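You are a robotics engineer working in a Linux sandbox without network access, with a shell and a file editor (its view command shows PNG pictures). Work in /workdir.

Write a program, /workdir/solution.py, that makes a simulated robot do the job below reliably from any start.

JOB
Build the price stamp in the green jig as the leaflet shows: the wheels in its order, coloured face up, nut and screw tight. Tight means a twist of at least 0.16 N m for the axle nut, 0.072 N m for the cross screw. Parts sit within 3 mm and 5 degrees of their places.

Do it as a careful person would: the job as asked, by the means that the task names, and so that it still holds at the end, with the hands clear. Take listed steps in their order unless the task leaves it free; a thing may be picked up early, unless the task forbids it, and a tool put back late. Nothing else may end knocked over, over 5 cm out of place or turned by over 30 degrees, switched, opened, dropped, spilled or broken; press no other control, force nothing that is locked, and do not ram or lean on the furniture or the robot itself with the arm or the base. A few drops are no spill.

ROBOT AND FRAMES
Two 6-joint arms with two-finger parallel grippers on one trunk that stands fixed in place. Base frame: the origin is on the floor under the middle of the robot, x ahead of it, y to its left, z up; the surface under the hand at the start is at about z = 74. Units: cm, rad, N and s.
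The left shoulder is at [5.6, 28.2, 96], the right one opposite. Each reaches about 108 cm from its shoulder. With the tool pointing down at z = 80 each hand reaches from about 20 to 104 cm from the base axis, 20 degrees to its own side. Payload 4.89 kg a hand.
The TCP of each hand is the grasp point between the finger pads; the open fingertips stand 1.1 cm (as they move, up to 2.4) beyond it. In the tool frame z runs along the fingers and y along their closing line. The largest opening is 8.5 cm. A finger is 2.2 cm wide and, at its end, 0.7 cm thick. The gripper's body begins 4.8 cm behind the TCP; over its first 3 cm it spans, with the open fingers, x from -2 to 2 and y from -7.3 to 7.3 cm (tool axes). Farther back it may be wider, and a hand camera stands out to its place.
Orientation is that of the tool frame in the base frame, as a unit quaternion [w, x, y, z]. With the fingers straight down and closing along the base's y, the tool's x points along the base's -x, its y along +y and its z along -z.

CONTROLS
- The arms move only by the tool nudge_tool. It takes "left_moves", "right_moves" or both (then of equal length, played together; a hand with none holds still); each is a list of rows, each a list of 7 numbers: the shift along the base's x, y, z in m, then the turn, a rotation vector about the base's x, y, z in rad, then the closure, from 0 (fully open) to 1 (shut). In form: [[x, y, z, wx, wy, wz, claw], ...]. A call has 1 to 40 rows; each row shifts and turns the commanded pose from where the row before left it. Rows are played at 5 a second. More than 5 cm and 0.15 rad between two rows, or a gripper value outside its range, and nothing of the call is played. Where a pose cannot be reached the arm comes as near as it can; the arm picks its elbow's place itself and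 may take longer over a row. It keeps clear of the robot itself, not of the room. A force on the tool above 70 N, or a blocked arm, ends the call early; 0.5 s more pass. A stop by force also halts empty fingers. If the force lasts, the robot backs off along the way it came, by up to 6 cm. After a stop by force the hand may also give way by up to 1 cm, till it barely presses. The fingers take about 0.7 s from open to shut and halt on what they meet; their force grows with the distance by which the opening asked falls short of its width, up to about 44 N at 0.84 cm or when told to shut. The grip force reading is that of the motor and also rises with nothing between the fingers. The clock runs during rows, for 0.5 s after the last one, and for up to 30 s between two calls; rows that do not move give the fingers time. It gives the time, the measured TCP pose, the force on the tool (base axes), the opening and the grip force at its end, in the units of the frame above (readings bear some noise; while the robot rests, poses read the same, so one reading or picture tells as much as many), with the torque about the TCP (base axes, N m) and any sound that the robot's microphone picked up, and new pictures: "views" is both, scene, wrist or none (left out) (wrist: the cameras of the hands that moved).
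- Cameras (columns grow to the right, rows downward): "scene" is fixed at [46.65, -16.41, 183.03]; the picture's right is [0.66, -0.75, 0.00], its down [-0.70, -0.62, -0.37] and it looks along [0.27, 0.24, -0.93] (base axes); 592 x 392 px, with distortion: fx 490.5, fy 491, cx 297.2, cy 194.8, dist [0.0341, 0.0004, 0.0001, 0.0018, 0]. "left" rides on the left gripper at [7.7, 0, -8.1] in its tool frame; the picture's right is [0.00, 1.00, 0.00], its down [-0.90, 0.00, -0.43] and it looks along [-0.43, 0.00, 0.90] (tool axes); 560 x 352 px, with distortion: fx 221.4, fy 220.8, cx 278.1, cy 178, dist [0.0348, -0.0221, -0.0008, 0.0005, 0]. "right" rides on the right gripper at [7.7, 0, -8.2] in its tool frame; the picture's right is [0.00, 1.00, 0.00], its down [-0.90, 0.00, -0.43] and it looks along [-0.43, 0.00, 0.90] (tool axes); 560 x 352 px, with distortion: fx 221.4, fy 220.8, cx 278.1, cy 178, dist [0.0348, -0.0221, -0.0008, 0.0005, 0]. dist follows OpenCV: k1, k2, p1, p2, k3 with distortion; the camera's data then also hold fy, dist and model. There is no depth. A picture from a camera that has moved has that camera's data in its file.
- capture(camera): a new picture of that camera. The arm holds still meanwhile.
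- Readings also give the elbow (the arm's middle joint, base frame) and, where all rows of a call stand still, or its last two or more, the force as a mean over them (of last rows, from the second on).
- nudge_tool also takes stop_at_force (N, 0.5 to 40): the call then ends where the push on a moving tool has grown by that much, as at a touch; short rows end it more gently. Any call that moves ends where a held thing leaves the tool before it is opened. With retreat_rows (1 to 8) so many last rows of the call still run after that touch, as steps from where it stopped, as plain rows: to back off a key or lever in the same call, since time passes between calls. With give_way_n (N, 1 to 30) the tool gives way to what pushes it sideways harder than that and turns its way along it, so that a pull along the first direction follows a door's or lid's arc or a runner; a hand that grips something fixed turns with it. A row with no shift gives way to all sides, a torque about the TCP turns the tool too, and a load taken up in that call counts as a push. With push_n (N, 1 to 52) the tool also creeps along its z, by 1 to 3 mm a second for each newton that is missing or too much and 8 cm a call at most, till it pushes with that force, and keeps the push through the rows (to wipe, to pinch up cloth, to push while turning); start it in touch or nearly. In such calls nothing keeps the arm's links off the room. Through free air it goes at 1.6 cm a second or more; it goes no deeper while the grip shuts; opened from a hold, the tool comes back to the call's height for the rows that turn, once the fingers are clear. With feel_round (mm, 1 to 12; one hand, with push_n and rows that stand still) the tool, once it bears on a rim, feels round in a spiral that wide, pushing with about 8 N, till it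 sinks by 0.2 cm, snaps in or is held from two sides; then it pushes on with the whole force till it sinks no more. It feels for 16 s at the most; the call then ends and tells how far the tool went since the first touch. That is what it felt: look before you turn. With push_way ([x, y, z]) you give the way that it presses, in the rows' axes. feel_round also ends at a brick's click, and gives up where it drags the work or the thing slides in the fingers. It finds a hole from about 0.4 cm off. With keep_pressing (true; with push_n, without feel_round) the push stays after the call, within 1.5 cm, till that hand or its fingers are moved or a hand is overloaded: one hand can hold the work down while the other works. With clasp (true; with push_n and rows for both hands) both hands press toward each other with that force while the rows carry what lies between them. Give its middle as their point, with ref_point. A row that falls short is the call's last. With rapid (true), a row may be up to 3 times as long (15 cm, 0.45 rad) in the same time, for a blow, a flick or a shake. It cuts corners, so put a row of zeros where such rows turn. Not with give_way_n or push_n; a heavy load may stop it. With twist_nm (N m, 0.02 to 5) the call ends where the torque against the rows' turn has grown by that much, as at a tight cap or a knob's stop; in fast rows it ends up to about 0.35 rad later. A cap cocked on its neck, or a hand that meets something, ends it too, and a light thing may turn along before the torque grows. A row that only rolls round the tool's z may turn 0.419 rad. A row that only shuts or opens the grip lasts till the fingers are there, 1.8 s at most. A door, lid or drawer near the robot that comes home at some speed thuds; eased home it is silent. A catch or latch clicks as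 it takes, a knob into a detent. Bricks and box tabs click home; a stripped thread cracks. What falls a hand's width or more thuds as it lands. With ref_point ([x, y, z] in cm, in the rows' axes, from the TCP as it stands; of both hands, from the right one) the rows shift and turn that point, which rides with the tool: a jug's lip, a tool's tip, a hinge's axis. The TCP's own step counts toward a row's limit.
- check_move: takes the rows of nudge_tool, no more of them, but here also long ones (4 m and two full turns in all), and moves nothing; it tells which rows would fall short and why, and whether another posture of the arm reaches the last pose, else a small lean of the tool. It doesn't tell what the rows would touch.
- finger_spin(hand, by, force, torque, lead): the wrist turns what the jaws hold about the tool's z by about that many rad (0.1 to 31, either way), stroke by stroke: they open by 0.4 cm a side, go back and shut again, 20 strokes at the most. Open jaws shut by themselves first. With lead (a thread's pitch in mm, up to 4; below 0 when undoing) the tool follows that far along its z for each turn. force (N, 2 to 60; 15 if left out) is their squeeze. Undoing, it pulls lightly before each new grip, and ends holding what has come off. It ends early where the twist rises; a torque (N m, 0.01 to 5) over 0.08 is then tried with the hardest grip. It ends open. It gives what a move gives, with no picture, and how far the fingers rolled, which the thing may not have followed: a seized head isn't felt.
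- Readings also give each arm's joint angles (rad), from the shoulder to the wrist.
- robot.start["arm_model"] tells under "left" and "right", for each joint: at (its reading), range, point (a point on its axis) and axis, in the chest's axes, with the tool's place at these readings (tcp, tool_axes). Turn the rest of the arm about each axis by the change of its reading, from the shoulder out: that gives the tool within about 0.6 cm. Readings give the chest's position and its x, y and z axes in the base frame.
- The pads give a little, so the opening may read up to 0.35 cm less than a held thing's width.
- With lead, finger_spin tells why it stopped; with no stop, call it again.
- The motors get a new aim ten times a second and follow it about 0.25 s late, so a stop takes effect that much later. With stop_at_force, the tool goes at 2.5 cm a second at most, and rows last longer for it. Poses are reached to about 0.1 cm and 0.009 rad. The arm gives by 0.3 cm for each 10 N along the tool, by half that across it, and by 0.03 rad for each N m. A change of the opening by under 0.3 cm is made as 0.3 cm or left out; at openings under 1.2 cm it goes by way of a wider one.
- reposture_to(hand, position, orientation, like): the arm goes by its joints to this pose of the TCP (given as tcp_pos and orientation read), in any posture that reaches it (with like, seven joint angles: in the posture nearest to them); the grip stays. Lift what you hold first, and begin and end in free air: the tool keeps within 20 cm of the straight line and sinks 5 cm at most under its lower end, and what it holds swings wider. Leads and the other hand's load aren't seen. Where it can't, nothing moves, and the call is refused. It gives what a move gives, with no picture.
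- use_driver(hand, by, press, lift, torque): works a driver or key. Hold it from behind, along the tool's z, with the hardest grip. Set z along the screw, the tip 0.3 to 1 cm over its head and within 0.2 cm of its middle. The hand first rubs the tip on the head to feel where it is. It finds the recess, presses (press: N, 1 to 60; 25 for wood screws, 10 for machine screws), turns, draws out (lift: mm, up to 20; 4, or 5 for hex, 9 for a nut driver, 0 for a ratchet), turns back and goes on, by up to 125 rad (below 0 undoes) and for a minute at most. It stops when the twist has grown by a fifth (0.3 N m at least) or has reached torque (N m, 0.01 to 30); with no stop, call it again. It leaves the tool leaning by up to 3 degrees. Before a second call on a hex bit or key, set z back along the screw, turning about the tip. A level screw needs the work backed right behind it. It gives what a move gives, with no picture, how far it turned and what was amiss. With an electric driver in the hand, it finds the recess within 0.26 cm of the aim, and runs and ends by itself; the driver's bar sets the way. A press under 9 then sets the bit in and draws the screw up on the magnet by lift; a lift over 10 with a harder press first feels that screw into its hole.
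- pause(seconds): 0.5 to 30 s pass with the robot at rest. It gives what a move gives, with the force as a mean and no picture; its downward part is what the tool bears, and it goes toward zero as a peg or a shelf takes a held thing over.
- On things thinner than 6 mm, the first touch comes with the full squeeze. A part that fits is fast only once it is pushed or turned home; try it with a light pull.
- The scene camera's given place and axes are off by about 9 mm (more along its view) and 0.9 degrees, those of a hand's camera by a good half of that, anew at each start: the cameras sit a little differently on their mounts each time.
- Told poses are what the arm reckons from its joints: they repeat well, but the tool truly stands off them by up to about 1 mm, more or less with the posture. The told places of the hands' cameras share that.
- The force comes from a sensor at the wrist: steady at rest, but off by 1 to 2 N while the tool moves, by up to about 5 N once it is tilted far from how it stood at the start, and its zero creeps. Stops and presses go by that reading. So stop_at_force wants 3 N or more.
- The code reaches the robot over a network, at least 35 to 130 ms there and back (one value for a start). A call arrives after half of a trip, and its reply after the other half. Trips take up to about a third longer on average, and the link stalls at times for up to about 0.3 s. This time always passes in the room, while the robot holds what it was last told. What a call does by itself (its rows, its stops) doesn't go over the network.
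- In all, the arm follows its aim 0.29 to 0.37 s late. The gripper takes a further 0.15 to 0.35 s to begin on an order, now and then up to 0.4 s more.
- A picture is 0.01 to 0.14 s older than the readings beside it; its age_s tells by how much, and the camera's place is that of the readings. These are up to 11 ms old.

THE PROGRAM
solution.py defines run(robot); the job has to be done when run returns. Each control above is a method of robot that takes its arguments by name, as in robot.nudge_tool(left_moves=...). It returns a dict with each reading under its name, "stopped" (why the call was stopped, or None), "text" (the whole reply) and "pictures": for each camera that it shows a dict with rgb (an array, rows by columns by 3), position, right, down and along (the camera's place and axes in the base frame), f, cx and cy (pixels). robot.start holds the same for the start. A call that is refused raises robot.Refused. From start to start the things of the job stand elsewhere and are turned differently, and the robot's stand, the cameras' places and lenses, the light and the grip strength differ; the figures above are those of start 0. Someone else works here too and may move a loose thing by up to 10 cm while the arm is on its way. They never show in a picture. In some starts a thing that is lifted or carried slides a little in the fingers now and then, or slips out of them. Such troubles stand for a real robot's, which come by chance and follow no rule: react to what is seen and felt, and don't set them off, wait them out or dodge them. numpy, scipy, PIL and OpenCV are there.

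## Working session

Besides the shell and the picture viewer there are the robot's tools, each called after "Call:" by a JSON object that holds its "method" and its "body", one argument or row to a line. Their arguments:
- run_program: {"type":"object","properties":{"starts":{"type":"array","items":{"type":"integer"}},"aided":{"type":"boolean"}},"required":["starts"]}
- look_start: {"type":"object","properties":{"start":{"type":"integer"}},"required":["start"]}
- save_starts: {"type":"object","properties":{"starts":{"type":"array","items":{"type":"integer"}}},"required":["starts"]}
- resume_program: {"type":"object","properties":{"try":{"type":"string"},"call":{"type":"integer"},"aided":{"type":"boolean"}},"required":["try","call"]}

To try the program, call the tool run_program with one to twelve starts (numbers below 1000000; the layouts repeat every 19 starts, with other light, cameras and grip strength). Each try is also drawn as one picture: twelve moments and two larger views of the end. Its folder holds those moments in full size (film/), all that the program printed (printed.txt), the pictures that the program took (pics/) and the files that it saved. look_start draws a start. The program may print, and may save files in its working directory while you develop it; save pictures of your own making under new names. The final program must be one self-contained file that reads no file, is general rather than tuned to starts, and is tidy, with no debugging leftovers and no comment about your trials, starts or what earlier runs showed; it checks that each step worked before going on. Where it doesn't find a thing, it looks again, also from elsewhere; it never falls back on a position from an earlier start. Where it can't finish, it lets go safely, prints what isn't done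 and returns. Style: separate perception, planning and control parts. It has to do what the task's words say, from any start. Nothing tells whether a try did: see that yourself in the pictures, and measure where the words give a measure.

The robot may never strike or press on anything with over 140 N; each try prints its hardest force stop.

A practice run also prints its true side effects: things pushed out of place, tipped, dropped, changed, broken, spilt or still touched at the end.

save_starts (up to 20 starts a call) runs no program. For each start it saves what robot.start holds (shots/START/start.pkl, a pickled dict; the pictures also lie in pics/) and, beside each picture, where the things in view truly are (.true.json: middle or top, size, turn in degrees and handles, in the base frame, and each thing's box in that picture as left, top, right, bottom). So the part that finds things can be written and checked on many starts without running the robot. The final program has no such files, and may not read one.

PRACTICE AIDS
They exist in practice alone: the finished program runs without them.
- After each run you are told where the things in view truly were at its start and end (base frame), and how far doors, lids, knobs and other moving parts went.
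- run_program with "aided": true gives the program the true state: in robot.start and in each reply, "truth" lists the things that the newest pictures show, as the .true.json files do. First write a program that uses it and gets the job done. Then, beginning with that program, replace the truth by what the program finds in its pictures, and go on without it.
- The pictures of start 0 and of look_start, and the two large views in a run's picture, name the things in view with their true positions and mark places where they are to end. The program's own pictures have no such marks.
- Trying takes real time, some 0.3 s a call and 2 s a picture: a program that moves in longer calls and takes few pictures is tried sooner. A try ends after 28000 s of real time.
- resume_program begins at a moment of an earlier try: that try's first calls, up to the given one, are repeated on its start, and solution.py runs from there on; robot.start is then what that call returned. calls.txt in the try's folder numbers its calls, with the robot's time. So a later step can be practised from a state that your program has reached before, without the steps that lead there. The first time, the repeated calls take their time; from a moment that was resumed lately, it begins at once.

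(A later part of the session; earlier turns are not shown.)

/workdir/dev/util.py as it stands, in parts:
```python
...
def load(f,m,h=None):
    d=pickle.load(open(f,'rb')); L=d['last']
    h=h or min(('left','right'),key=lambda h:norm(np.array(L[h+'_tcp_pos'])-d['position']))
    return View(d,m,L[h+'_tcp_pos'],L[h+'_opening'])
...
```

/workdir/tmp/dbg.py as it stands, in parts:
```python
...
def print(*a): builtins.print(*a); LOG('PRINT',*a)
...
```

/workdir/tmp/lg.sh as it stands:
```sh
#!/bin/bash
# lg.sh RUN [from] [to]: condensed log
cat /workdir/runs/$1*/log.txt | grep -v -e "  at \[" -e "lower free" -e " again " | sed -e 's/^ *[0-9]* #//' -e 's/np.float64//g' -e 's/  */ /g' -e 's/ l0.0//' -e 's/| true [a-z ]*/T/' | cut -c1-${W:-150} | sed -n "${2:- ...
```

Call:
{"method": "run_program", "body": {
  "starts": [39,41,42,43,44,45],
  "aided": true
}}

```text
start 39: the program ran to its end; ended at 2081 s after 898 calls; force stops 0; side effects: none; picture: runs/028_start39/film.png
truly, at the start (base frame, cm): axle plate middle [74.8, -13.3, 78.7], turned -76.0 degrees; handle block middle [54.1, 2.8, 76.5], turned -123.0 degrees; cover plate middle [69.3, -8.6, 75.5], turned -91.0 degrees; type wheel middle [84.0, 12.5, 74.4], turned 117.0 degrees; spacer middle [81.4, 44.2, 75.5], turned -90.0 degrees; type wheel middle [100.1, 37.2, 74.4], turned 114.0 degrees; spacer middle [81.4, 38.4, 75.5], turned -90.0 degrees; type wheel middle [64.8, 12.6, 74.4], turned -137.0 degrees; spacer middle [81.4, 32.6, 75.5], turned -90.0 degrees; type wheel middle [66.5, 34.4, 74.9], turned -14.0 degrees; spacer middle [81.4, 26.8, 75.5], turned -90.0 degrees; type wheel middle [80.2, 56.9, 74.4], turned -114.0 degrees; axle nut middle [80.3, -33.6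, 74.7], turned -59.0 degrees; cross screw middle [59.2, -32.3, 74.3], turned 126.0 degrees; type wheel tray middle [73.8, 35.5, 74.8], turned -90.0 degrees; stubby screwdriver middle [69.1, -20.1, 76.1], turned -91.0 degrees
truly, at the end (base frame, cm): axle plate middle [74.8, 11.2, 79.2], turned -89.0 degrees; handle block middle [74.8, 6.1, 78.5], turned -91.0 degrees; cover plate middle [74.9, 11.2, 81.8], turned -86.0 degrees; type wheel middle [74.7, 13.5, 75.8], turned 109.0 degrees; type wheel middle [74.7, 13.5, 78.4], turned -11.0 degrees; type wheel middle [74.8, 13.5, 77.1], turned 142.0 degrees; type wheel middle [74.8, 13.5, 79.7], turned -79.0 degrees; type wheel middle [74.8, 13.5, 81.0], turned 83.0 degrees; axle nut middle [74.8, 13.5, 82.7], turned -136.0 degrees; cross screw middle [74.9, 9.2, 81.5], turned -86.0 degrees; letter s block middle [67.0, -47.9, 75.7], turned -94.0 degrees; stubby screwdriver middle [69.3, -20.1, 76.1], turned -93.0 degrees; letter y block middle [67.0, -53.3, 75.7], turned -90.0 degrees; type wheel tray middle [73.8, 35.5, 74.8], turned -90.0 degrees; letter t block middle [73.8, -47.9, 75.7], turned -86.0 degrees; letter h block middle [67.0, -58.7, 75.7], turned -86.0 degrees
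spacer: it has shifted in the fingers; trying again
The stamp is built.

start 41: the program ran to its end; ended at 2263 s after 1074 calls; force stops 0; side effects: none; picture: runs/028_start41/film.png
truly, at the start (base frame, cm): axle plate middle [54.9, -10.2, 78.2], turned -164.0 degrees; handle block middle [73.6, -28.7, 77.0], turned -119.0 degrees; cover plate middle [63.5, -16.6, 75.5], turned -92.0 degrees; type wheel middle [86.1, 39.3, 74.4], turned -48.0 degrees; spacer middle [73.6, 44.0, 75.5], turned -89.0 degrees; type wheel middle [74.7, 20.1, 74.4], turned -73.0 degrees; spacer middle [73.7, 38.2, 75.5], turned -89.0 degrees; type wheel middle [51.7, -1.1, 74.4], turned 88.0 degrees; spacer middle [73.8, 32.4, 75.5], turned -89.0 degrees; type wheel middle [59.8, 1.5, 74.4], turned -148.0 degrees; spacer middle [73.9, 26.6, 75.5], turned -89.0 degrees; type wheel middle [52.4, 9.5, 74.4], turned -82.0 degrees; axle nut middle [65.9, -41.8, 74.7], turned -29.0 degrees; cross screw middle [67.1, -27.8, 74.8], turned -111.0 degrees; type wheel tray middle [66.2, 35.2, 74.8], turned -89.0 degrees; stubby screwdriver middle [63.1, -28.1, 76.1], turned -92.0 degrees
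truly, at the end (base frame, cm): axle plate middle [69.8, 6.3, 79.2], turned -90.0 degrees; handle block middle [69.6, 1.1, 78.5], turned -94.0 degrees; cover plate middle [69.8, 6.3, 81.8], turned -90.0 degrees; type wheel middle [69.8, 8.6, 75.8], turned -73.0 degrees; type wheel middle [69.8, 8.6, 78.4], turned -78.0 degrees; type wheel middle [69.8, 8.5, 77.1], turned 43.0 degrees; type wheel middle [69.8, 8.6, 81.0], turned 167.0 degrees; type wheel middle [69.8, 8.6, 79.7], turned -85.0 degrees; axle nut middle [69.8, 8.6, 82.7], turned -74.0 degrees; cross screw middle [69.8, 4.2, 81.8], turned 131.0 degrees; stubby screwdriver middle [62.8, -28.2, 76.1], turned -92.0 degrees; type wheel tray middle [66.2, 35.2, 74.8], turned -89.0 degrees; letter s block middle [62.0, -52.9, 75.7], turned -94.0 degrees; frame tray middle [69.5, -23.4, 75.1], turned -92.0 degrees; letter y block middle [62.0, -58.3, 75.7], turned -90.0 degrees; letter t block middle [68.8, -52.9, 75.7], turned -86.0 degrees
cross screw: it has left its thread; trying again
cross screw: the fingers did not shut on the part as planned; trying again
cross screw: it is no longer where it was seen; trying again
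Stopped: no cross screw was found. Not done: cross screw, screwdriver, squaring the handle.

start 42: the program ran to its end; ended at 2041 s after 837 calls; force stops 0; side effects: none; picture: runs/028_start42/film.png
truly, at the start (base frame, cm): axle plate middle [83.4, -7.4, 78.2], turned -171.0 degrees; handle block middle [88.6, -41.4, 76.5], turned -157.0 degrees; cover plate middle [67.3, -16.0, 75.5], turned -90.0 degrees; type wheel middle [56.4, 2.5, 74.4], turned -20.0 degrees; spacer middle [81.4, 39.2, 75.5], turned -90.0 degrees; type wheel middle [60.0, 31.8, 74.4], turned -67.0 degrees; spacer middle [81.4, 33.4, 75.5], turned -90.0 degrees; type wheel middle [95.9, 39.6, 74.4], turned 175.0 degrees; spacer middle [81.4, 27.6, 75.5], turned -90.0 degrees; type wheel middle [82.8, 49.1, 74.4], turned -124.0 degrees; spacer middle [81.4, 21.8, 75.5], turned -90.0 degrees; type wheel middle [54.8, 38.3, 74.4], turned -83.0 degrees; axle nut middle [58.1, -11.2, 74.7], turned -156.0 degrees; cross screw middle [90.6, -24.9, 74.4], turned -159.0 degrees; type wheel tray middle [73.8, 30.5, 74.8], turned -90.0 degrees; stubby screwdriver middle [67.3, -27.5, 76.1], turned -90.0 degrees
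truly, at the end (base frame, cm): axle plate middle [74.8, 6.2, 79.2], turned -90.0 degrees; handle block middle [74.8, 1.1, 78.5], turned -92.0 degrees; cover plate middle [74.9, 6.2, 81.8], turned -88.0 degrees; type wheel middle [74.8, 8.6, 75.8], turned -139.0 degrees; type wheel middle [74.8, 8.5, 77.1], turned 134.0 degrees; type wheel middle [74.8, 8.6, 78.4], turned 135.0 degrees; type wheel middle [74.8, 8.6, 81.0], turned 96.0 degrees; type wheel middle [74.8, 8.6, 79.7], turned -124.0 degrees; axle nut middle [74.8, 8.5, 82.7], turned -164.0 degrees; cross screw middle [74.9, 4.2, 81.5], turned -114.0 degrees; stubby screwdriver middle [67.4, -27.6, 76.1], turned -91.0 degrees; type wheel tray middle [73.8, 30.5, 74.8], turned -90.0 degrees; frame tray middle [73.8, -22.5, 75.1], turned -90.0 degrees; letter y block middle [67.0, -58.3, 75.7], turned -90.0 degrees
blue wheel: the part slipped out of the fingers; trying again
blue wheel: it has shifted in the fingers; trying again
spacer: it has shifted in the fingers; trying again
The stamp is built.

start 43: the program ran to its end; ended at 698 s after 359 calls; force stops 0; side effects: none; picture: runs/028_start43/film.png
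truly, at the start (base frame, cm): axle plate middle [78.4, -5.3, 78.2], turned -30.0 degrees; handle block middle [60.1, -1.1, 76.5], turned -71.0 degrees; cover plate middle [56.6, -18.8, 75.5], turned -90.0 degrees; type wheel middle [70.2, 26.5, 74.9], turned -92.0 degrees; spacer middle [77.4, 34.9, 75.5], turned -92.0 degrees; type wheel middle [71.4, 49.6, 74.4], turned -158.0 degrees; spacer middle [77.1, 29.1, 75.5], turned -92.0 degrees; type wheel middle [45.9, 17.1, 74.4], turned 89.0 degrees; spacer middle [76.9, 23.4, 75.5], turned -92.0 degrees; type wheel middle [66.0, 34.0, 74.9], turned 87.0 degrees; spacer middle [76.7, 17.6, 75.5], turned -92.0 degrees; type wheel middle [81.8, 45.8, 74.4], turned -119.0 degrees; axle nut middle [69.1, -36.9, 75.2], turned -88.0 degrees; cross screw middle [77.9, -30.0, 74.4], turned -50.0 degrees; stubby screwdriver middle [56.5, -30.3, 76.1], turned -90.0 degrees; type wheel tray middle [69.4, 26.5, 74.8], turned -92.0 degrees
truly, at the end (base frame, cm): axle plate middle [69.8, 7.7, 79.5], turned -91.0 degrees; handle block middle [69.7, 2.7, 78.6], turned -91.0 degrees; cover plate middle [56.6, -18.8, 75.5], turned -90.0 degrees; type wheel middle [69.9, 10.2, 76.2], turned -111.0 degrees; spacer middle [52.8, 2.5, 74.2], turned 137.0 degrees; spacer middle [69.9, 10.1, 76.9], turned 176.0 degrees; type wheel middle [45.9, 17.1, 74.4], turned 89.0 degrees; spacer middle [76.9, 23.3, 75.5], turned -92.0 degrees; spacer middle [76.7, 17.6, 75.5], turned -92.0 degrees; axle nut middle [69.1, -36.9, 75.2], turned -88.0 degrees; cross screw middle [77.9, -30.0, 74.4], turned -50.0 degrees; stubby screwdriver middle [56.5, -30.3, 76.1], turned -90.0 degrees; frame tray middle [63.1, -25.3, 75.1], turned -90.0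 degrees; letter s block middle [62.0, -52.9, 75.7], turned -94.0 degrees; type wheel tray middle [69.4, 26.5, 74.8], turned -92.0 degrees; letter y block middle [62.0, -58.3, 75.7], turned -90.0 degrees
spacer: the fingers did not shut on the part as planned; trying again
spacer: the part slipped out of the fingers; trying again
spacer: the part slipped out of the fingers; trying again
spacer: it would not go in; trying again
spacer: the part slipped out of the fingers; trying again
spacer: it would not go in; trying again
Stopped: the spacer could not be fitted. Not done: spacer, blue wheel, spacer, blue wheel, spacer, yellow wheel, spacer, yellow wheel, cover plate, axle nut, cross screw, screwdriver, squaring the handle.

start 44: the program ran to its end; ended at 1851 s after 757 calls; force stops 0; side effects: none; picture: runs/028_start44/film.png
truly, at the start (base frame, cm): axle plate middle [66.1, -22.8, 78.7], turned 76.0 degrees; handle block middle [60.0, -3.3, 76.9], turned -19.0 degrees; cover plate middle [58.6, -21.7, 75.5], turned -92.0 degrees; type wheel middle [72.5, 7.5, 74.4], turned -36.0 degrees; spacer middle [71.4, 34.2, 75.5], turned -90.0 degrees; type wheel middle [50.7, 4.5, 74.4], turned 115.0 degrees; spacer middle [71.4, 28.4, 75.5], turned -90.0 degrees; type wheel middle [91.2, 31.8, 74.4], turned 105.0 degrees; spacer middle [71.4, 22.6, 75.5], turned -90.0 degrees; type wheel middle [42.0, 8.8, 74.4], turned 120.0 degrees; spacer middle [71.4, 16.8, 75.5], turned -90.0 degrees; type wheel middle [83.5, 40.7, 74.4], turned 40.0 degrees; axle nut middle [45.7, -6.8, 74.7], turned 61.0 degrees; cross screw middle [66.5, -47.1, 74.3], turned 167.0 degrees; stubby screwdriver middle [58.3, -33.2, 76.1], turned -92.0 degrees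; type wheel tray middle [63.8, 25.5, 74.8], turned -90.0 degrees
truly, at the end (base frame, cm): axle plate middle [64.8, 1.2, 79.2], turned -90.0 degrees; handle block middle [64.8, -3.9, 78.5], turned -91.0 degrees; cover plate middle [64.9, 1.2, 81.8], turned -87.0 degrees; type wheel middle [64.8, 3.6, 75.8], turned -112.0 degrees; type wheel middle [64.8, 3.5, 78.4], turned 78.0 degrees; type wheel middle [64.8, 3.5, 77.1], turned 56.0 degrees; type wheel middle [64.8, 3.5, 79.7], turned 49.0 degrees; type wheel middle [64.9, 3.5, 81.0], turned -83.0 degrees; axle nut middle [64.8, 3.5, 82.7], turned -11.0 degrees; cross screw middle [64.9, -0.8, 81.5], turned -114.0 degrees; stubby screwdriver middle [58.4, -33.2, 76.1], turned -94.0 degrees; type wheel tray middle [63.8, 25.5, 74.8], turned -90.0 degrees; frame tray middle [64.9, -28.4, 75.1], turned -92.0 degrees; letter s block middle [57.0, -57.9, 75.7], turned -94.0 degrees; letter t block middle [63.8, -57.9, 75.7], turned -86.0 degrees; letter y block middle [57.0, -63.3, 75.7], turned -90.0 degrees
The stamp is built.

start 45: the program ran to its end; ended at 1816 s after 728 calls; force stops 0; side effects: none; picture: runs/028_start45/film.png
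truly, at the start (base frame, cm): axle plate middle [76.0, -16.6, 78.7], turned -14.0 degrees; handle block middle [57.0, -15.3, 76.9], turned -74.0 degrees; cover plate middle [62.8, -17.0, 75.5], turned -93.0 degrees; type wheel middle [72.4, 29.1, 74.9], turned 108.0 degrees; spacer middle [81.9, 36.7, 75.5], turned -85.0 degrees; type wheel middle [85.0, -0.1, 74.4], turned -97.0 degrees; spacer middle [82.4, 31.0, 75.5], turned -85.0 degrees; type wheel middle [76.5, 17.7, 74.9], turned 15.0 degrees; spacer middle [82.9, 25.2, 75.5], turned -85.0 degrees; type wheel middle [65.1, -2.2, 74.4], turned 105.0 degrees; spacer middle [83.5, 19.4, 75.5], turned -85.0 degrees; type wheel middle [65.1, 7.5, 74.4], turned -146.0 degrees; axle nut middle [75.8, -28.8, 75.2], turned -43.0 degrees; cross screw middle [61.9, -45.0, 74.3], turned 129.0 degrees; stubby screwdriver middle [62.1, -28.5, 76.1], turned -93.0 degrees; frame tray middle [68.9, -23.9, 75.1], turned -93.0 degrees
truly, at the end (base frame, cm): axle plate middle [74.8, 1.2, 79.2], turned -90.0 degrees; handle block middle [74.8, -3.9, 78.5], turned -91.0 degrees; cover plate middle [74.9, 1.2, 81.8], turned -86.0 degrees; type wheel middle [74.8, 3.6, 75.8], turned 35.0 degrees; type wheel middle [74.8, 3.5, 78.4], turned -127.0 degrees; type wheel middle [74.8, 3.6, 77.1], turned 17.0 degrees; type wheel middle [74.8, 3.6, 81.0], turned 30.0 degrees; type wheel middle [74.8, 3.6, 79.7], turned 157.0 degrees; axle nut middle [74.8, 3.5, 82.7], turned -85.0 degrees; cross screw middle [74.9, -0.7, 81.5], turned -134.0 degrees; stubby screwdriver middle [61.8, -28.5, 76.1], turned -95.0 degrees; frame tray middle [68.9, -23.9, 75.1], turned -93.0 degrees; type wheel tray middle [75.1, 27.4, 74.8], turned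 -85.0 degrees; letter s block middle [67.0, -57.9, 75.7], turned -94.0 degrees
The stamp is built.
```

```bash
cd /workdir; W=170 tmp/lg.sh 028_start41 | sed -n '/STEP cross/,$p' | head -50; for s in 39 42 44 45; do W=170 tmp/lg.sh 028_start$s | sed -n '/STEP cover/,$p' | grep -e check -e spin -e driver.\\[ -e "shut left" ; echo; done
```

```text
619 STEP cross screw 
644 survey (93, (0, 0)) [621, 623, 625, 627, 629, 631, 634, 636, 638, 640, 642, 644]
644 leads cross screw 12 [([67.0, -28.0], np.float32(0.88)), ([71.0, -51.0], np.float32(0.3)), ([76.0, -20.0], np.float32(0.29)), ([43.0, -37.0], np.float32(0.28))] 14s
651 seen cross screw [ 67.03 -27.75 74.5 ] y15.0 s0.80 [648, 651] T[67.1, -27.8, 74.8] y-111.0 l80
651 grasp right [ 67.69 -27.57 76.92] h15 t0 w 0.87 STAGE leeway 1.19 446 0.1s
661 lower touch [ 67.68 -27.59 76.94] over last 0.02 op 1.85
662 shut right 0.88 gf 39.9
663 lay at [52.43 5.16 76.44] h120 t0 0.5s
666 lower touch [52.49 5.16 76.42] over last -0.02 op 0.88
676 seen cross screw [52.84 4.47 74. ] y120.0 s0.64 [673, 676] T[52.8, 4.6, 74.3] y-4.0 l80
676 grasp right [53.34 3.61 76.41] h-60 t0 w 0.4 direct leeway 6.15 0 0.0s
686 lower touch [53.36 3.59 76.45] over last 0.04 op 1.43
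687 shut right 0.4 gf 35.8
690 held 690 [ 0.16 0.04 -0. ] [-0. 0. -0.] s0.65
697 shut left 0.88 gf 39.7
705 held 705 [ 0.09 -0.01 -0. ] [ 0. -0. -0.] s0.61
705 goal [69.94 4.35 84.87] h1 t0 seat [69.79 4.34 81.14] y90.6
710 lower touch [69.95 4.37 85.33] over last 0.46 op 0.88
715 lower touch [69.99 4.36 85.33] over last 0.46 op 0.88
718 lower touch [69.87 4.36 85.34] over last 0.47 op 0.88
723 lower touch [69.95 4.4 85.32] over last 0.45 op 0.88
726 lower touch [69.93 4.33 84.83] over last -0.04 op 0.88
729 spin 15.551 8 [69.86, 4.41, 84.85] [-0.5, -0.2, -0.9] [0.03, -0.08, 0.04] op 1.43
730 STOP finger_spin the grip shut on nothing
730 spin 0.0 0 [69.86, 4.38, 84.98] [-0.3, -0.4, -0.2] [0.1, -0.05, 0.02] op 0.0
731 PRINT cross screw: it has left its thread; trying again
739 seen cross screw [52.32 4.13 74. ] y45.0 s0.02 [736, 739] T[69.6, 1.1, 78.5] y-94.0 l0
739 leads cross screw 1 [([55.0, 3.0], np.float32(0.12)), ([57.0, 9.0], np.float32(0.06))] 1s
766 survey (93, (0, 0)) [741, 743, 745, 747, 749, 751, 756, 758, 760, 762, 764, 766]
766 leads cross screw 12 [([76.0, -20.0], np.float32(0.29)), ([64.0, -29.0], np.float32(0.27)), ([63.0, -32.0], np.float32(0.22)), ([79.0, -35.0], np.float32(0.15))] 12s
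791 survey (99, (-7, 6)) [768, 770, 772, 774, 776, 778, 781, 783, 785, 787, 789, 791]
791 leads cross screw 12 [([76.0, -20.0], np.float32(0.36)), ([63.0, -32.0], np.float32(0.21)), ([72.0, -50.0], np.float32(0.15)), ([65.0, -27.0], np.float32(0.13))] 10s
798 seen cross screw [ 75.89 -19.87 74.5 ] y169.0 s0.40 [795, 798] T[69.7, -23.4, 75.1] y-92.0 l0
798 leads cross screw 1 [([76.0, -20.0], np.float32(0.56))] 0s
804 seen cross screw [ 75.73 -19.85 74.5 ] y172.0 s0.46 [801, 804] T[69.7, -23.4, 75.1] y-92.0 l0
804 grasp right [ 75.72 -19.93 77.06] h82 t10 w 1.81 STAGE leeway 0.08 870 0.4s
814 lower touch [ 75.81 -19.95 77.02] over last -0.04 op 2.88
815 shut right 2.4 gf 39.5
816 PRINT cross screw: the fingers did not shut on the part as planned; trying again
824 seen cross screw [ 75.65 -19.81 74.5 ] y169.0 s0.39 [821, 824] T[69.6, -23.3, 75.1] y-92.0 l0
824 leads cross screw 1 [([76.0, -20.0], np.float32(0.61))] 1s
830 seen cross screw [ 75.61 -19.81 74.5 ] y169.0 s0.43 [827, 830] T[69.6, -23.3, 75.1] y-92.0 l0
855 survey (93, (0, 0)) [832, 834, 836, 838, 840, 842, 845, 847, 849, 851, 853, 855]
855 leads cross screw 12 [([76.0, -20.0], np.float32(0.35)), ([43.0, -37.0], np.float32(0.23)), ([63.0, -32.0], np.float32(0.23)), ([64.0, -29.0], np.float32(0.19))] 12s
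862 seen cross screw [ 75.55 -19.76 74.5 ] y172.0 s0.42 [859, 862] T[69.6, -23.3, 75.1] y-92.0 l0
862 leads cross screw 1 [([76.0, -20.0], np.float32(0.61))] 1s
868 seen cross screw [ 75.65 -19.85 74.5 ] y176.0 s0.43 [865, 868] T[69.6, -23.3, 75.1] y-92.0 l0
893 survey (99, (-7, 6)) [870, 872, 874, 876, 878, 880, 883, 885, 887, 889, 891, 893]
893 leads cross screw 12 [([71.0, -51.0], np.float32(0.43)), ([102.0, -25.0], np.float32(0.42)), ([76.0, -20.0], np.float32(0.35)), ([63.0, -32.0], np.float32(0.28))] 8s
900 seen cross screw [ 70.19 -51.8 74.5 ] y127.0 s0.15 [897, 900] T[68.8, -52.9, 75.7] y-86.0 l0
609 shut left 3.01 gf 39.1
624 check [74.84 13.53 81.51] y-89.3 l1.6 off [-0.06 0.01 -0.07] s0.70 [622, 624] T[74.9, 11.2, 81.8] y-90.0 l2
666 shut left 2.72 gf 38.5
675 spin 16.005 7 [74.83, 13.5, 85.2] [0.1, 0.8, 0.8] [-0.1, 0.0, 0.01] op 4.13
676 spin 16.005 7 [74.75, 13.58, 84.94] [-0.2, 0.6, 0.2] [-0.05, -0.06, -0.01] op 4.13
677 STOP finger_spin the twist at the wrist rose to the torque asked for
677 spin 5.428 5 [74.74, 13.56, 84.9] [-0.1, 1.0, 0.8] [-0.12, -0.02, 0.0] op 4.13
678 STOP finger_spin the twist at the wrist rose to the torque asked for
678 spin 0.017 2 [74.75, 13.55, 84.9] [0.2, 1.4, 0.0] [-0.17, -0.02, 0.02] op 4.13
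685 check [74.83 13.55 81.87] y-31.2 l0.5 off [ 0.07 0.02 -0.11] s0.73 [683, 685] T[74.8, 13.5, 82.7] y-137.0 l0
734 shut left 0.9 gf 38.9
786 spin 16.005 7 [74.84, 9.22, 84.73] [-0.3, 1.2, 0.5] [-0.14, -0.05, 0.01] op 1.44
787 spin 16.005 7 [74.79, 9.22, 84.56] [-0.3, 1.2, 0.3] [-0.11, -0.07, 0.01] op 1.44
788 STOP finger_spin the twist at the wrist rose to the torque asked for
788 spin 6.388 5 [74.76, 9.18, 84.46] [-0.1, 1.3, 0.4] [-0.16, -0.04, 0.01] op 1.47
795 check [74.8 9.25 80.51] y93.0 l0.4 off [0.04 0.06 0.02] s0.45 [793, 795] T[74.8, 9.3, 81.5] y-75.0 l0
802 seen screwdriver [ 68.99 -20.08 74.5 ] y87.4 l0.2 s0.83 [800, 802] T[69.1, -20.1, 76.1] y-91.0 l0
819 shut left 3.14 gf 39.0
831 driver [74.65, 9.16, 90.77] [-0.1, 1.0, 0.9] [-0.09, 0.01, 0.01] op 3.14 turned: 0.035 / stopped: the twist has grown
860 check [74.81 9.21 75.32] y-93.9 l0.3 off [-0.01 0.03 -0.03] s0.73 [858, 860] T[74.6, 6.1, 78.5] y-94.0 l0
871 shut left 2.75 gf 38.8
879 check [74.82 9.3 75.34] y-91.9 l0.4 off [-0.1 0.04 -0.01] s0.75 [877, 879] T[74.7, 6.1, 78.5] y-92.0 l0
889 shut left 2.82 gf 38.7
897 check [74.82 9.31 75.28] y-90.5 l0.9 off [-0.11 0.04 -0.07] s0.74 [895, 897] T[74.8, 6.1, 78.5] y-91.0 l1

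577 check [74.69 8.66 81.49] y-88.7 l1.6 off [-0.03 -0.04 -0.09] s0.82 [575, 577] T[74.8, 6.3, 81.8] y-89.0 l2
600 spin 16.005 7 [74.7, 8.59, 84.97] [0.1, -1.0, -0.6] [0.14, 0.01, 0.02] op 4.13
601 spin 16.005 7 [74.74, 8.6, 84.82] [0.2, -0.9, -1.4] [0.13, 0.01, 0.03] op 4.13
602 STOP finger_spin the twist at the wrist rose to the torque asked for
602 spin 5.48 5 [74.66, 8.61, 84.78] [0.4, -1.2, -0.9] [0.17, 0.04, 0.0] op 4.13
603 STOP finger_spin the twist at the wrist rose to the torque asked for
603 spin 0.0 2 [74.68, 8.61, 84.79] [0.1, -1.6, -0.9] [0.22, 0.01, 0.02] op 4.16
610 check [74.68 8.63 81.94] y1.4 l0.6 off [-0.06 0.01 0.01] s0.90 [608, 610] T[74.8, 8.5, 82.7] y-163.0 l0
689 shut left 0.89 gf 31.9
740 spin 15.551 8 [74.86, 4.05, 84.89] [0.7, 0.7, -1.2] [-0.12, 0.1, 0.01] op 1.49
741 spin 15.533 6 [74.8, 4.1, 84.61] [0.7, 0.4, -0.4] [-0.07, 0.1, 0.03] op 1.57
742 STOP finger_spin the twist at the wrist rose to the torque asked for
742 spin 6.702 5 [74.84, 4.14, 84.56] [1.3, 0.7, -1.3] [-0.1, 0.21, 0.01] op 1.43
749 check [74.53 4.19 80.57] y90.9 l8.0 off [-0.02 0.2 -0.09] s0.80 [747, 749] T[74.8, 4.2, 81.5] y-97.0 l0
756 seen screwdriver [ 67.23 -27.35 74.5 ] y88.8 l0.5 s0.83 [754, 756] T[67.3, -27.5, 76.1] y-90.0 l0
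779 shut left 3.13 gf 32.1
788 driver [74.75, 3.94, 90.94] [1.0, 1.3, -1.0] [-0.18, 0.16, 0.04] op 3.13 turned: 0.279 / stopped: the twist has grown
817 check [74.73 4.3 75.33] y-93.9 l0.1 off [ 0.06 -0.05 -0.02] s0.85 [815, 817] T[74.6, 1.0, 78.5] y-94.0 l0
828 shut left 2.81 gf 31.9
836 check [74.83 4.16 75.34] y-91.7 l0.6 off [ 0.2 0.04 -0.01] s0.82 [834, 836] T[74.8, 1.1, 78.5] y-92.0 l0

549 check [64.76 3.44 81.48] y-89.3 l1.5 off [ 0.04 -0.08 -0.09] s0.77 [547, 549] T[64.8, 1.2, 81.8] y-90.0 l2
569 spin 16.005 7 [64.85, 3.5, 85.21] [-1.0, -0.1, -0.4] [0.04, -0.13, 0.01] op 4.18
570 spin 16.005 7 [64.77, 3.47, 84.96] [-1.4, 0.1, 0.1] [0.02, -0.19, 0.03] op 4.1
571 STOP finger_spin the twist at the wrist rose to the torque asked for
571 spin 5.515 5 [64.74, 3.47, 84.9] [-1.6, -0.1, -0.1] [0.05, -0.23, 0.0] op 4.1
572 STOP finger_spin the twist at the wrist rose to the torque asked for
572 spin 0.017 2 [64.77, 3.49, 84.9] [-1.5, 0.1, 0.6] [0.01, -0.2, 0.02] op 4.18
579 check [64.78 3.48 81.91] y-31.7 l0.5 off [-0.01 -0.01 -0.02] s0.90 [577, 579] T[64.8, 3.5, 82.7] y-10.0 l0
634 shut left 0.86 gf 39.5
657 spin 15.708 6 [64.75, -0.79, 84.81] [-0.1, -0.7, -0.1] [0.08, -0.03, 0.0] op 1.37
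658 spin 15.708 6 [64.68, -0.69, 84.66] [-0.4, -1.0, 0.4] [0.13, -0.05, 0.0] op 1.51
659 STOP finger_spin the twist at the wrist rose to the torque asked for
659 spin 6.562 6 [64.74, -0.74, 84.47] [-1.4, -0.8, 0.2] [0.1, -0.2, 0.01] op 1.37
666 check [64.78 -0.67 80.58] y92.2 l0.7 off [0.1 0.05 0.02] s0.80 [664, 666] T[64.8, -0.7, 81.5] y-102.0 l0
673 seen screwdriver [ 58.2 -33.15 74.5 ] y86.4 l0.5 s0.83 [671, 673] T[58.3, -33.2, 76.1] y-92.0 l0
696 shut left 3.13 gf 38.6
708 driver [64.82, -0.67, 90.75] [-0.2, -0.8, 1.0] [0.12, -0.07, 0.01] op 3.13 turned: 0.035 / stopped: the twist has grown
737 check [64.81 -0.8 75.31] y-93.0 l0.1 off [ 0.03 -0.05 -0.04] s0.79 [735, 737] T[64.7, -3.9, 78.5] y-93.0 l0
748 shut left 2.81 gf 39.2
756 check [64.84 -0.73 75.36] y-90.6 l0.6 off [-0.05 -0.02 0.01] s0.92 [754, 756] T[64.8, -3.9, 78.5] y-91.0 l0

509 check [74.81 3.47 81.39] y-88.8 l1.6 off [ 0.03 0. -0.18] s0.76 [507, 509] T[74.9, 1.2, 81.8] y-89.0 l2
529 spin 16.005 7 [74.82, 3.51, 85.31] [0.0, -1.1, -0.3] [0.19, 0.0, 0.01] op 4.16
530 spin 16.005 7 [74.82, 3.43, 85.17] [0.1, -0.7, -0.1] [0.12, -0.01, 0.0] op 4.16
531 STOP finger_spin the twist at the wrist rose to the torque asked for
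531 spin 5.48 5 [74.73, 3.38, 85.13] [0.3, -1.2, -0.2] [0.2, 0.02, -0.01] op 4.12
532 STOP finger_spin the twist at the wrist rose to the torque asked for
532 spin 0.0 2 [74.73, 3.4, 85.15] [-0.3, -1.4, -0.1] [0.22, -0.06, -0.01] op 4.16
539 check [74.76 3.46 81.92] y-15.9 l0.9 off [-0.07 -0.03 -0. ] s0.90 [537, 539] T[74.8, 3.5, 82.7] y-84.0 l0
592 shut left 0.88 gf 34.9
633 spin 16.005 7 [74.78, -0.72, 84.61] [0.4, -1.3, -0.3] [0.19, 0.09, 0.02] op 1.44
634 spin 16.005 7 [74.69, -0.69, 84.52] [0.3, -0.6, 0.0] [0.08, 0.05, 0.01] op 1.44
635 STOP finger_spin the twist at the wrist rose to the torque asked for
635 spin 5.603 5 [74.76, -0.76, 84.48] [0.5, -1.2, -0.3] [0.18, 0.08, 0.01] op 1.44
642 check [74.77 -0.66 80.64] y91.6 l1.3 off [0.07 0.07 0.18] s0.81 [640, 642] T[74.8, -0.8, 81.5] y-124.0 l0
649 seen screwdriver [ 62.07 -28.42 74.5 ] y85.1 l0.2 s0.80 [647, 649] T[62.1, -28.5, 76.1] y-93.0 l0
669 shut left 3.12 gf 34.6
681 driver [74.93, -0.74, 90.73] [0.6, -1.4, 0.5] [0.19, 0.07, 0.03] op 3.12 turned: 0.035 / stopped: the twist has grown
710 check [74.79 -0.73 75.25] y-93.8 l0.2 off [-0.02 -0.06 -0.11] s0.83 [708, 710] T[74.6, -3.9, 78.5] y-94.0 l0
719 shut left 2.8 gf 35.2
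727 check [74.83 -0.71 75.35] y-91.3 l0.9 off [-0.05 -0.02 -0. ] s0.85 [725, 727] T[74.8, -3.9, 78.5] y-91.0 l1
```

```bash
cd /workdir; W=170 tmp/lg.sh 028_start43 | head -120
```

```text
43 jig [69.77 8.44 74. ] y-90.0 0.85 easel [84.64 -1.8 74.06] y-90.7 l0.1 walls [(62.3), (103.5)]
45 order ['red', 'blue', 'blue', 'yellow', 'yellow']
70 survey () [47, 49, 51, 53, 55, 57, 60, 62, 64, 66, 68, 70]
70 leads axle plate 12 [([78.0, -5.0], 0.85), ([57.0, -19.0], 0.54), ([56.0, -19.0], 0.45), ([78.0, 21.0], 0.36)] 9s
74 seen axle plate [76.35 -4.09 74. ] y-30.4 s0.89 [72, 74] T[78.4, -5.3, 78.2] y-30.0 l0
74 leads handle block 12 [([60.0, -1.0], 0.9), ([60.0, 0.0], 0.33), ([68.0, 28.0], 0.18), ([57.0, -28.0], 0.16)] 11s
78 seen handle block [58.79 2.58 74.44] y-70.9 l17.4 s0.82 [76, 78] T[60.1, -1.1, 76.5] y-71.0 l18
78 STEP axle plate 
82 seen axle plate [76.38 -4.08 74. ] y-30.6 s0.88 [80, 82] T[78.4, -5.3, 78.2] y-30.0 l0
82 grasp right [76.38 -4.08 82.22] h44 t0 w 0.8 direct leeway 2.15 1320 0.5s
89 shut right 0.81 gf 42.1
93 held 93 [ 0.04 0.01 -0. ] [ 0.18 -0.09 -0.09] s0.76
93 goal [69.83 8.46 83.18] h-15 t0 seat [69.78 8.51 74.94] y-90.0
99 nest 0.07 [ 0.2 -0.1 3.9]
107 check [69.78 8.55 74.95] y-90.0 l0.2 off [-0.11 0. -0.02] s0.84 [105, 107] T[69.8, 6.2, 79.2] y-90.0 l0
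107 STEP handle block 
111 seen handle block [58.78 2.61 74.42] y-70.9 l17.4 s0.81 [109, 111] T[60.1, -1.1, 76.5] y-71.0 l18
111 grasp right [59.36 0.92 80.12] h109 t17 w 2.6 direct leeway 1.98 2341 0.2s
122 shut right 2.6 gf 42.2
126 held 126 [-0.04 0.02 -0.01] [ 0.14 -0.44 0.09] s0.88
126 goal [69.83 4.21 81.28] h90 t0 seat [69.79 4.24 75.35] y-89.9
129 lower touch [69.86 4.25 81.28] over last 0.00 op 2.6
137 check [69.84 4.33 75.33] y-89.7 l0.5 off [-0.08 0.06 -0.02] s0.87 [135, 137] T[69.8, 1.1, 78.5] y-90.0 l0
137 STEP red wheel 
137 leads red wheel 12 [([70.0, 26.0], 0.9), ([57.0, -30.0], 0.12), ([57.0, -28.0], 0.0), ([56.0, -28.0], 0.0)] 4s
142 seen red wheel [70.16 26.46 74.5 ] y16.2 s0.97 [140, 142] T[70.2, 26.5, 74.9] y-92.0 l0
142 grasp left [70.16 26.46 76.9 ] h-74 t0 w 3.95 direct leeway 0.62 584 0.4s
153 shut left 4.12 gf 41.1
156 held 156 [0.04 0.02 0. ] [-0.13 -0.07 0.2 ] s0.76
156 goal [69.8 8.54 77.78] h-90 t0 seat [69.8 8.52 75.34] y-0.2
169 check [69.81 8.43 75.33] y-1.1 l0.6 off [ 0.04 -0.12 -0.01] s0.96 [167, 169] T[69.8, 8.5, 75.8] y-109.0 l0
169 STEP spacer 
169 leads spacer 12 [([77.0, 35.0], 0.89), ([77.0, 29.0], 0.88), ([77.0, 17.0], 0.86), ([77.0, 23.0], 0.85)] 5s
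173 seen spacer [77.31 34.88 75.3 ] y9.1 s0.84 [171, 173] T[77.4, 34.9, 75.5] y-92.0 l0
173 grasp left [77.31 34.88 77.72] h-6 t0 w 2.55 direct leeway 0.84 542 0.3s
182 shut left 0.0 gf 32.0
183 PRINT spacer: the fingers did not shut on the part as planned; trying again
189 seen spacer [77.36 34.84 75.3 ] y14.1 s0.88 [187, 189] T[77.4, 34.9, 75.5] y-93.0 l0
189 grasp left [77.36 34.84 77.72] h-1 t0 w 2.55 direct leeway 0.93 526 0.2s
200 shut left 2.6 gf 42.1
202 STOP nudge_tool stopped in row 5 (left hand): the held thing left the tool; the commanded pose is now the measured one
202 TEXT heard: thud
202 PRINT spacer: the part slipped out of the fingers; trying again
208 leads spacer 2 [([77.0, 29.0], 0.89), ([77.0, 23.0], 0.88), ([77.0, 17.0], 0.7), ([77.0, 16.0], 0.44)] 1s
212 seen spacer [77.08 29.08 75.3 ] y43.2 s0.84 [210, 212] T[77.1, 29.1, 75.5] y-92.0 l0
212 grasp left [77.08 29.08 77.72] h-2 t0 w 2.55 direct leeway 1.41 477 0.2s
223 shut left 2.6 gf 42.1
226 held 226 [-0.06 0. 0. ] [-0.04 0.44 -0. ] s0.81
226 goal [69.82 8.58 78.74] h-90 t0 seat [69.81 8.52 76.25] y-45.1
228 PRINT spacer: the part slipped out of the fingers; trying again
234 leads spacer 2 [([77.0, 32.0], 0.95), ([77.0, 23.0], 0.89), ([77.0, 18.0], 0.81), ([56.0, -17.0], 0.39)] 2s
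238 seen spacer [77.05 31.35 74.5 ] y16.3 s0.94 [236, 238] T[77.1, 31.4, 74.7] y161.0 l180
238 grasp left [77.05 31.35 76.92] h46 t0 w 2.55 direct leeway 0.21 590 0.3s
245 lower touch [77.04 31.26 77.49] over last 0.57 op 3.64
252 seen spacer [77.04 31.36 74.5 ] y12.1 s0.91 [250, 252] T[77.1, 31.4, 74.7] y161.0 l180
252 grasp left [77.04 31.36 76.92] h-48 t0 w 2.55 direct leeway 0.17 598 0.3s
259 lower touch [77.01 31.37 77.44] over last 0.52 op 3.6
266 seen spacer [77.04 31.36 74.5 ] y28.1 s0.94 [264, 266] T[77.1, 31.4, 74.7] y161.0 l180
266 grasp left [77.04 31.36 76.92] h88 t0 w 2.55 direct leeway -0.08 597 1.5s
277 shut left 2.52 gf 42.0
280 held 280 [-0.03 -0. 0. ] [-0.09 0.27 0. ] s0.89
280 goal [69.86 8.33 78.7 ] h-90 t0 seat [69.86 8.31 76.25] y-149.8
285 lower touch [69.9 8.34 86.3 ] over last 7.60 op 2.52
288 held 288 [-0. 0.01 0. ] [-0.16 0.36 0. ] s0.92
288 goal [69.82 8.38 78.7 ] h-90 t1 seat [69.83 8.35 76.25] y-149.9
293 lower touch [69.84 8.35 86.31] over last 7.61 op 2.52
294 PRINT spacer: it would not go in; trying again
294 lay at [52.74 2.46 76.45] h-30 t1 0.3s
297 lower touch [52.73 2.5 76.48] over last 0.03 op 2.52
305 seen spacer [52.71 2.49 74. ] y-78.3 s0.94 [303, 305] T[52.8, 2.5, 74.2] y44.0 l180
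305 grasp left [52.71 2.49 76.42] h-33 t0 w 2.55 direct leeway 6.63 4 0.3s
313 shut left 2.52 gf 42.1
315 STOP nudge_tool stopped in row 10 (left hand): the held thing left the tool; the commanded pose is now the measured one
315 TEXT heard: thud
315 PRINT spacer: the part slipped out of the fingers; trying again
321 leads spacer 2 [([59.0, 3.0], 0.96), ([77.0, 23.0], 0.93), ([77.0, 18.0], 0.88), ([57.0, -16.0], 0.7)] 2s
325 seen spacer [58.92 3.39 74. ] y-0.7 s0.93 [323, 325] T[59.0, 3.4, 74.2] y-163.0 l0
325 grasp left [58.92 3.39 76.42] h-31 t0 w 2.55 direct leeway 1.70 1746 0.2s
336 shut left 2.52 gf 42.0
339 held 339 [-0.02 -0.01 0. ] [-0.14 0.45 -0. ] s0.85
339 goal [69.86 8.34 78.64] h-90 t0 seat [69.84 8.34 76.25] y-60.0
344 lower touch [69.97 8.34 86.26] over last 7.62 op 2.52
347 held 347 [-0. 0.01 0. ] [-0.06 0.5 -0. ] s0.86
347 goal [69.72 8.34 78.64] h-90 t1 seat [69.7 8.32 76.25] y-59.8
352 lower touch [69.74 8.24 86.27] over last 7.63 op 2.52
353 PRINT spacer: it would not go in; trying again
353 lay at [52.79 2.46 76.39] h-90 t1 0.4s
356 lower touch [52.81 2.45 76.41] over last 0.02 op 2.52
358 PRINT Stopped: the spacer could not be fitted. Not done: spacer, blue wheel, spacer, blue wheel, spacer, yellow wheel, spacer, yellow wheel, cover plate, axle nut, cr
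```

```bash
cd /workdir; sed -n '/#169 STEP/,/#280 /p' runs/028_start43/log.txt | sed -e 's/  */ /g' | cut -c1-170 | grep -v -e leads -e seen | head -40; sed -n 222,232p runs/028_start43/calls.txt; cat tmp/v.py; ls runs/028_start43/w0{17,18,19,2}*
```

```text
 334 #169 STEP spacer 
 345 #173 grasp left [77.31 34.88 77.72] h-6 t0 w 2.55 direct leeway 0.84 542 0.3s
 358 #180 again [-0. 0.01 -0.01] s0.86
 361 #181 lower free [77.29 34.93 77.8 ] over last 0.08 op 3.6
 361 #181 at [77.29 34.93 77.8 ] h-6 t0
 363 #182 shut left 0.0 gf 32.0
 365 #183 PRINT spacer: the fingers did not shut on the part as planned; trying again
 375 #189 grasp left [77.36 34.84 77.72] h-1 t0 w 2.55 direct leeway 0.93 526 0.2s
 390 #198 again [-0.01 0.03 -0.01] s0.90
 393 #199 lower free [77.33 34.85 77.72] over last 0.00 op 3.6
 393 #199 at [77.33 34.85 77.72] h-1 t0
 395 #200 shut left 2.6 gf 42.1
 399 #202 STOP nudge_tool stopped in row 5 (left hand): the held thing left the tool; the commanded pose is now the measured one
 399 #202 TEXT heard: thud
 399 #202 PRINT spacer: the part slipped out of the fingers; trying again
 414 #212 grasp left [77.08 29.08 77.72] h-2 t0 w 2.55 direct leeway 1.41 477 0.2s
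 430 #221 again [-0.03 0.01 -0.01] s0.88
 433 #222 lower free [77.1 29.06 77.76] over last 0.04 op 3.6
 433 #222 at [77.1 29.06 77.76] h-2 t0
 435 #223 shut left 2.6 gf 42.1
 441 #226 held 226 [-0.06 0. 0. ] [-0.04 0.44 -0. ] s0.81
 441 #226 goal [69.82 8.58 78.74] h-90 t0 seat [69.81 8.52 76.25] y-45.1 l0.0
 451 #228 PRINT spacer: the part slipped out of the fingers; trying again
 469 #238 grasp left [77.05 31.35 76.92] h46 t0 w 2.55 direct leeway 0.21 590 0.3s
 481 #244 again [-0.01 0.01 -0.01] s0.98
 483 #245 lower touch [77.04 31.26 77.49] over last 0.57 op 3.64
 495 #252 grasp left [77.04 31.36 76.92] h-48 t0 w 2.55 direct leeway 0.17 598 0.3s
 508 #258 again [ 0.04 0.04 -0.01] s0.78
 511 #259 lower touch [77.01 31.37 77.44] over last 0.52 op 3.6
 521 #266 grasp left [77.04 31.36 76.92] h88 t0 w 2.55 direct leeway -0.08 597 1.5s
 538 #275 again [ 0.04 -0.02 -0.01] s0.90
 542 #276 lower free [77.08 31.38 76.95] over last 0.03 op 3.64
 542 #276 at [77.08 31.38 76.95] h88 t0
 543 #277 shut left 2.52 gf 42.0
 552 #280 held 280 [-0.03 -0. 0. ] [-0.09 0.27 0. ] s0.89
222 432.6 s nudge_tool
223 435.0 s nudge_tool
224 436.8 s nudge_tool
225 441.0 s nudge_tool
226 441.1 s capture
227 443.1 s nudge_tool
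228 451.4 s nudge_tool
229 453.4 s nudge_tool
230 455.6 s nudge_tool
231 457.8 s nudge_tool
232 457.9 s capture
# v.py RUN n n n ... : grid of the saved views -> tmp/a.png
exec(open('/workdir/dev/util.py').read())
d=glob.glob('/workdir/runs/%s*'%sys.argv[1])[0]
ims=[np.ascontiguousarray(ld(d+'/w%04d.pkl'%int(n)).rgb[::-1,::-1]) for n in sys.argv[2:]]
grid(ims,min(len(ims),2 if len(ims)<5 else 3),'/workdir/tmp/a.png')
runs/028_start43/w0171.pkl
runs/028_start43/w0173.pkl
runs/028_start43/w0180.pkl
runs/028_start43/w0187.pkl
runs/028_start43/w0189.pkl
runs/028_start43/w0198.pkl
runs/028_start43/w0206.pkl
runs/028_start43/w0208.pkl
runs/028_start43/w0210.pkl
runs/028_start43/w0212.pkl
runs/028_start43/w0221.pkl
runs/028_start43/w0226.pkl
runs/028_start43/w0232.pkl
runs/028_start43/w0234.pkl
runs/028_start43/w0236.pkl
runs/028_start43/w0238.pkl
runs/028_start43/w0244.pkl
runs/028_start43/w0250.pkl
runs/028_start43/w0252.pkl
runs/028_start43/w0258.pkl
runs/028_start43/w0264.pkl
runs/028_start43/w0266.pkl
runs/028_start43/w0275.pkl
runs/028_start43/w0280.pkl
runs/028_start43/w0288.pkl
```

```bash
cd /workdir; cat dev/util.py | head -40; python3 tmp/v.py 028_start43 226 280 232 288; python3 - <<'EOF'
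import pickle
for n in (221,226,232,234,280):
    d=pickle.load(open('/workdir/runs/028_start43/w%04d.pkl'%n,'rb'))
    print(n,[(t['name'],t['centre'],t['yaw'],t['tilt']) for t in d['truth'] if t['name'] in('axle plate','spacer','handle block')])
EOF
```

```text
import pickle,glob,sys,os,json
_src=''.join(open(f).read() for f in sorted(glob.glob('/workdir/dev/p[0-9]*_*.py')))
open('/workdir/tmp/_all.py','w').write(_src)
exec(compile(_src,'/workdir/tmp/_all.py','exec'))
np.set_printoptions(precision=3,suppress=True,linewidth=170)
def qpose(r,h):
    q=r[h+'_orientation']; return pose(r[h+'_tcp_pos'],Rotation.from_quat([q[1],q[2],q[3],q[0]]).as_matrix())
def mounts(start):
    s=pickle.load(open(f'/workdir/shots/{start}/start.pkl','rb'))
    return {h:Mount(qpose(s,h),s['pictures'][h]) for h in ('left','right')}
def load(f,m,h=None):
    d=pickle.load(open(f,'rb')); L=d['last']
    h=h or min(('left','right'),key=lambda h:norm(np.array(L[h+'_tcp_pos'])-d['position']))
    return View(d,m,L[h+'_tcp_pos'],L[h+'_opening'])
def grid(ims,cols,out):
    H=max(i.shape[0] for i in ims);W=max(i.shape[1] for i in ims)
    ims=[np.clip(i,0,255).astype(np.uint8) for i in ims]
    ims=[np.dstack([i]*3) if i.ndim==2 else i for i in ims]
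    ims=[cv2.copyMakeBorder(i,0,H-i.shape[0],0,W-i.shape[1],0) for i in ims]
    while len(ims)%cols: ims.append(ims[0]*0)
    cv2.imwrite(out,np.vstack([np.hstack(ims[i:i+cols]) for i in range(0,len(ims),cols)])[:,:,::-1])
def ortho(v,F,xr,yr,res,ticks=True):
    "plane z=0 of frame F; x to the right, y up"
    xs=np.arange(xr[0],xr[1],res); ys=np.arange(yr[1],yr[0],-res)
    X,Y=np.meshgrid(xs,ys)
    im=sample(v.rgb,v.project(apply(F,np.stack([X,Y,0*X],-1))),cv2.INTER_CUBIC)
    return im
def overlay(v,bodies,size=440,held=False,pad=10,gain=1.0,half=None):
    uvs=[]
    for b in bodies:
        F=v.tool@b.frame if held else b.frame
        p,_=seen_outline(v,b.shape,F); uvs.append(v.project(apply(F,p)))
    uv=np.vstack(uvs)
    if len(uv)==0: uv=v.project(apply(F,b.shape.corners))
    c=(uv.min(0)+uv.max(0))/2; h=half or (uv.max(0)-uv.min(0)).max()/2+pad; k=size/2/h
    im=cv2.warpAffine(v.rgb*gain,np.array([[k,0,size/2-k*c[0]],[0,k,size/2-k*c[1]]]),(size,size),flags=cv2.INTER_CUBIC)
    im=np.clip(im,0,255).astype(np.uint8)
    for p in (uv-c)*k+size/2: cv2.circle(im,tuple(np.round(p).astype(int).tolist()),1,(255,0,255),-1)
    return np.ascontiguousarray(im[::-1,::-1])
def show(F): return '%s yaw %.2f lean %.2f'%(F[:3,3],np.degrees(yaw_of(F)),np.degrees(lean_of(F)))
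221 [('axle plate', [69.8, 6.2, 79.2], -90.0, 0), ('handle block', [69.8, 1.1, 78.5], -90.0, 0), ('spacer', [77.1, 31.4, 74.7], 161.0, 180), ('spacer', [77.1, 29.1, 75.5], -92.0, 0), ('spacer', [76.9, 23.3, 75.5], -92.0, 0), ('spacer', [76.7, 17.6, 75.5], -92.0, 0)]
226 [('axle plate', [69.8, 6.2, 79.2], -90.0, 0), ('handle block', [69.8, 1.1, 78.5], -90.0, 0), ('spacer', [69.8, 5.5, 84.3], 180.0, 0), ('spacer', [76.7, 17.6, 75.5], -92.0, 0)]
232 [('axle plate', [69.8, 7.7, 79.5], -91.0, 4), ('handle block', [69.7, 2.7, 78.6], -91.0, 2), ('spacer', [77.1, 31.4, 74.7], 161.0, 180), ('spacer', [69.9, 10.2, 76.9], 177.0, 4), ('spacer', [76.9, 23.3, 75.5], -92.0, 0), ('spacer', [76.7, 17.6, 75.5], -92.0, 0)]
234 [('axle plate', [69.8, 7.7, 79.5], -91.0, 4), ('handle block', [69.7, 2.7, 78.6], -91.0, 2), ('spacer', [69.9, 10.2, 76.9], 177.0, 4), ('spacer', [76.9, 23.3, 75.5], -92.0, 0), ('spacer', [76.7, 17.6, 75.5], -92.0, 0)]
280 [('axle plate', [69.8, 7.7, 79.5], -91.0, 4), ('handle block', [69.7, 2.7, 78.6], -91.0, 2), ('spacer', [69.8, 5.4, 84.2], -16.0, 179), ('spacer', [69.9, 10.2, 76.9], 177.0, 4), ('spacer', [76.7, 17.6, 75.5], -92.0, 0)]
```

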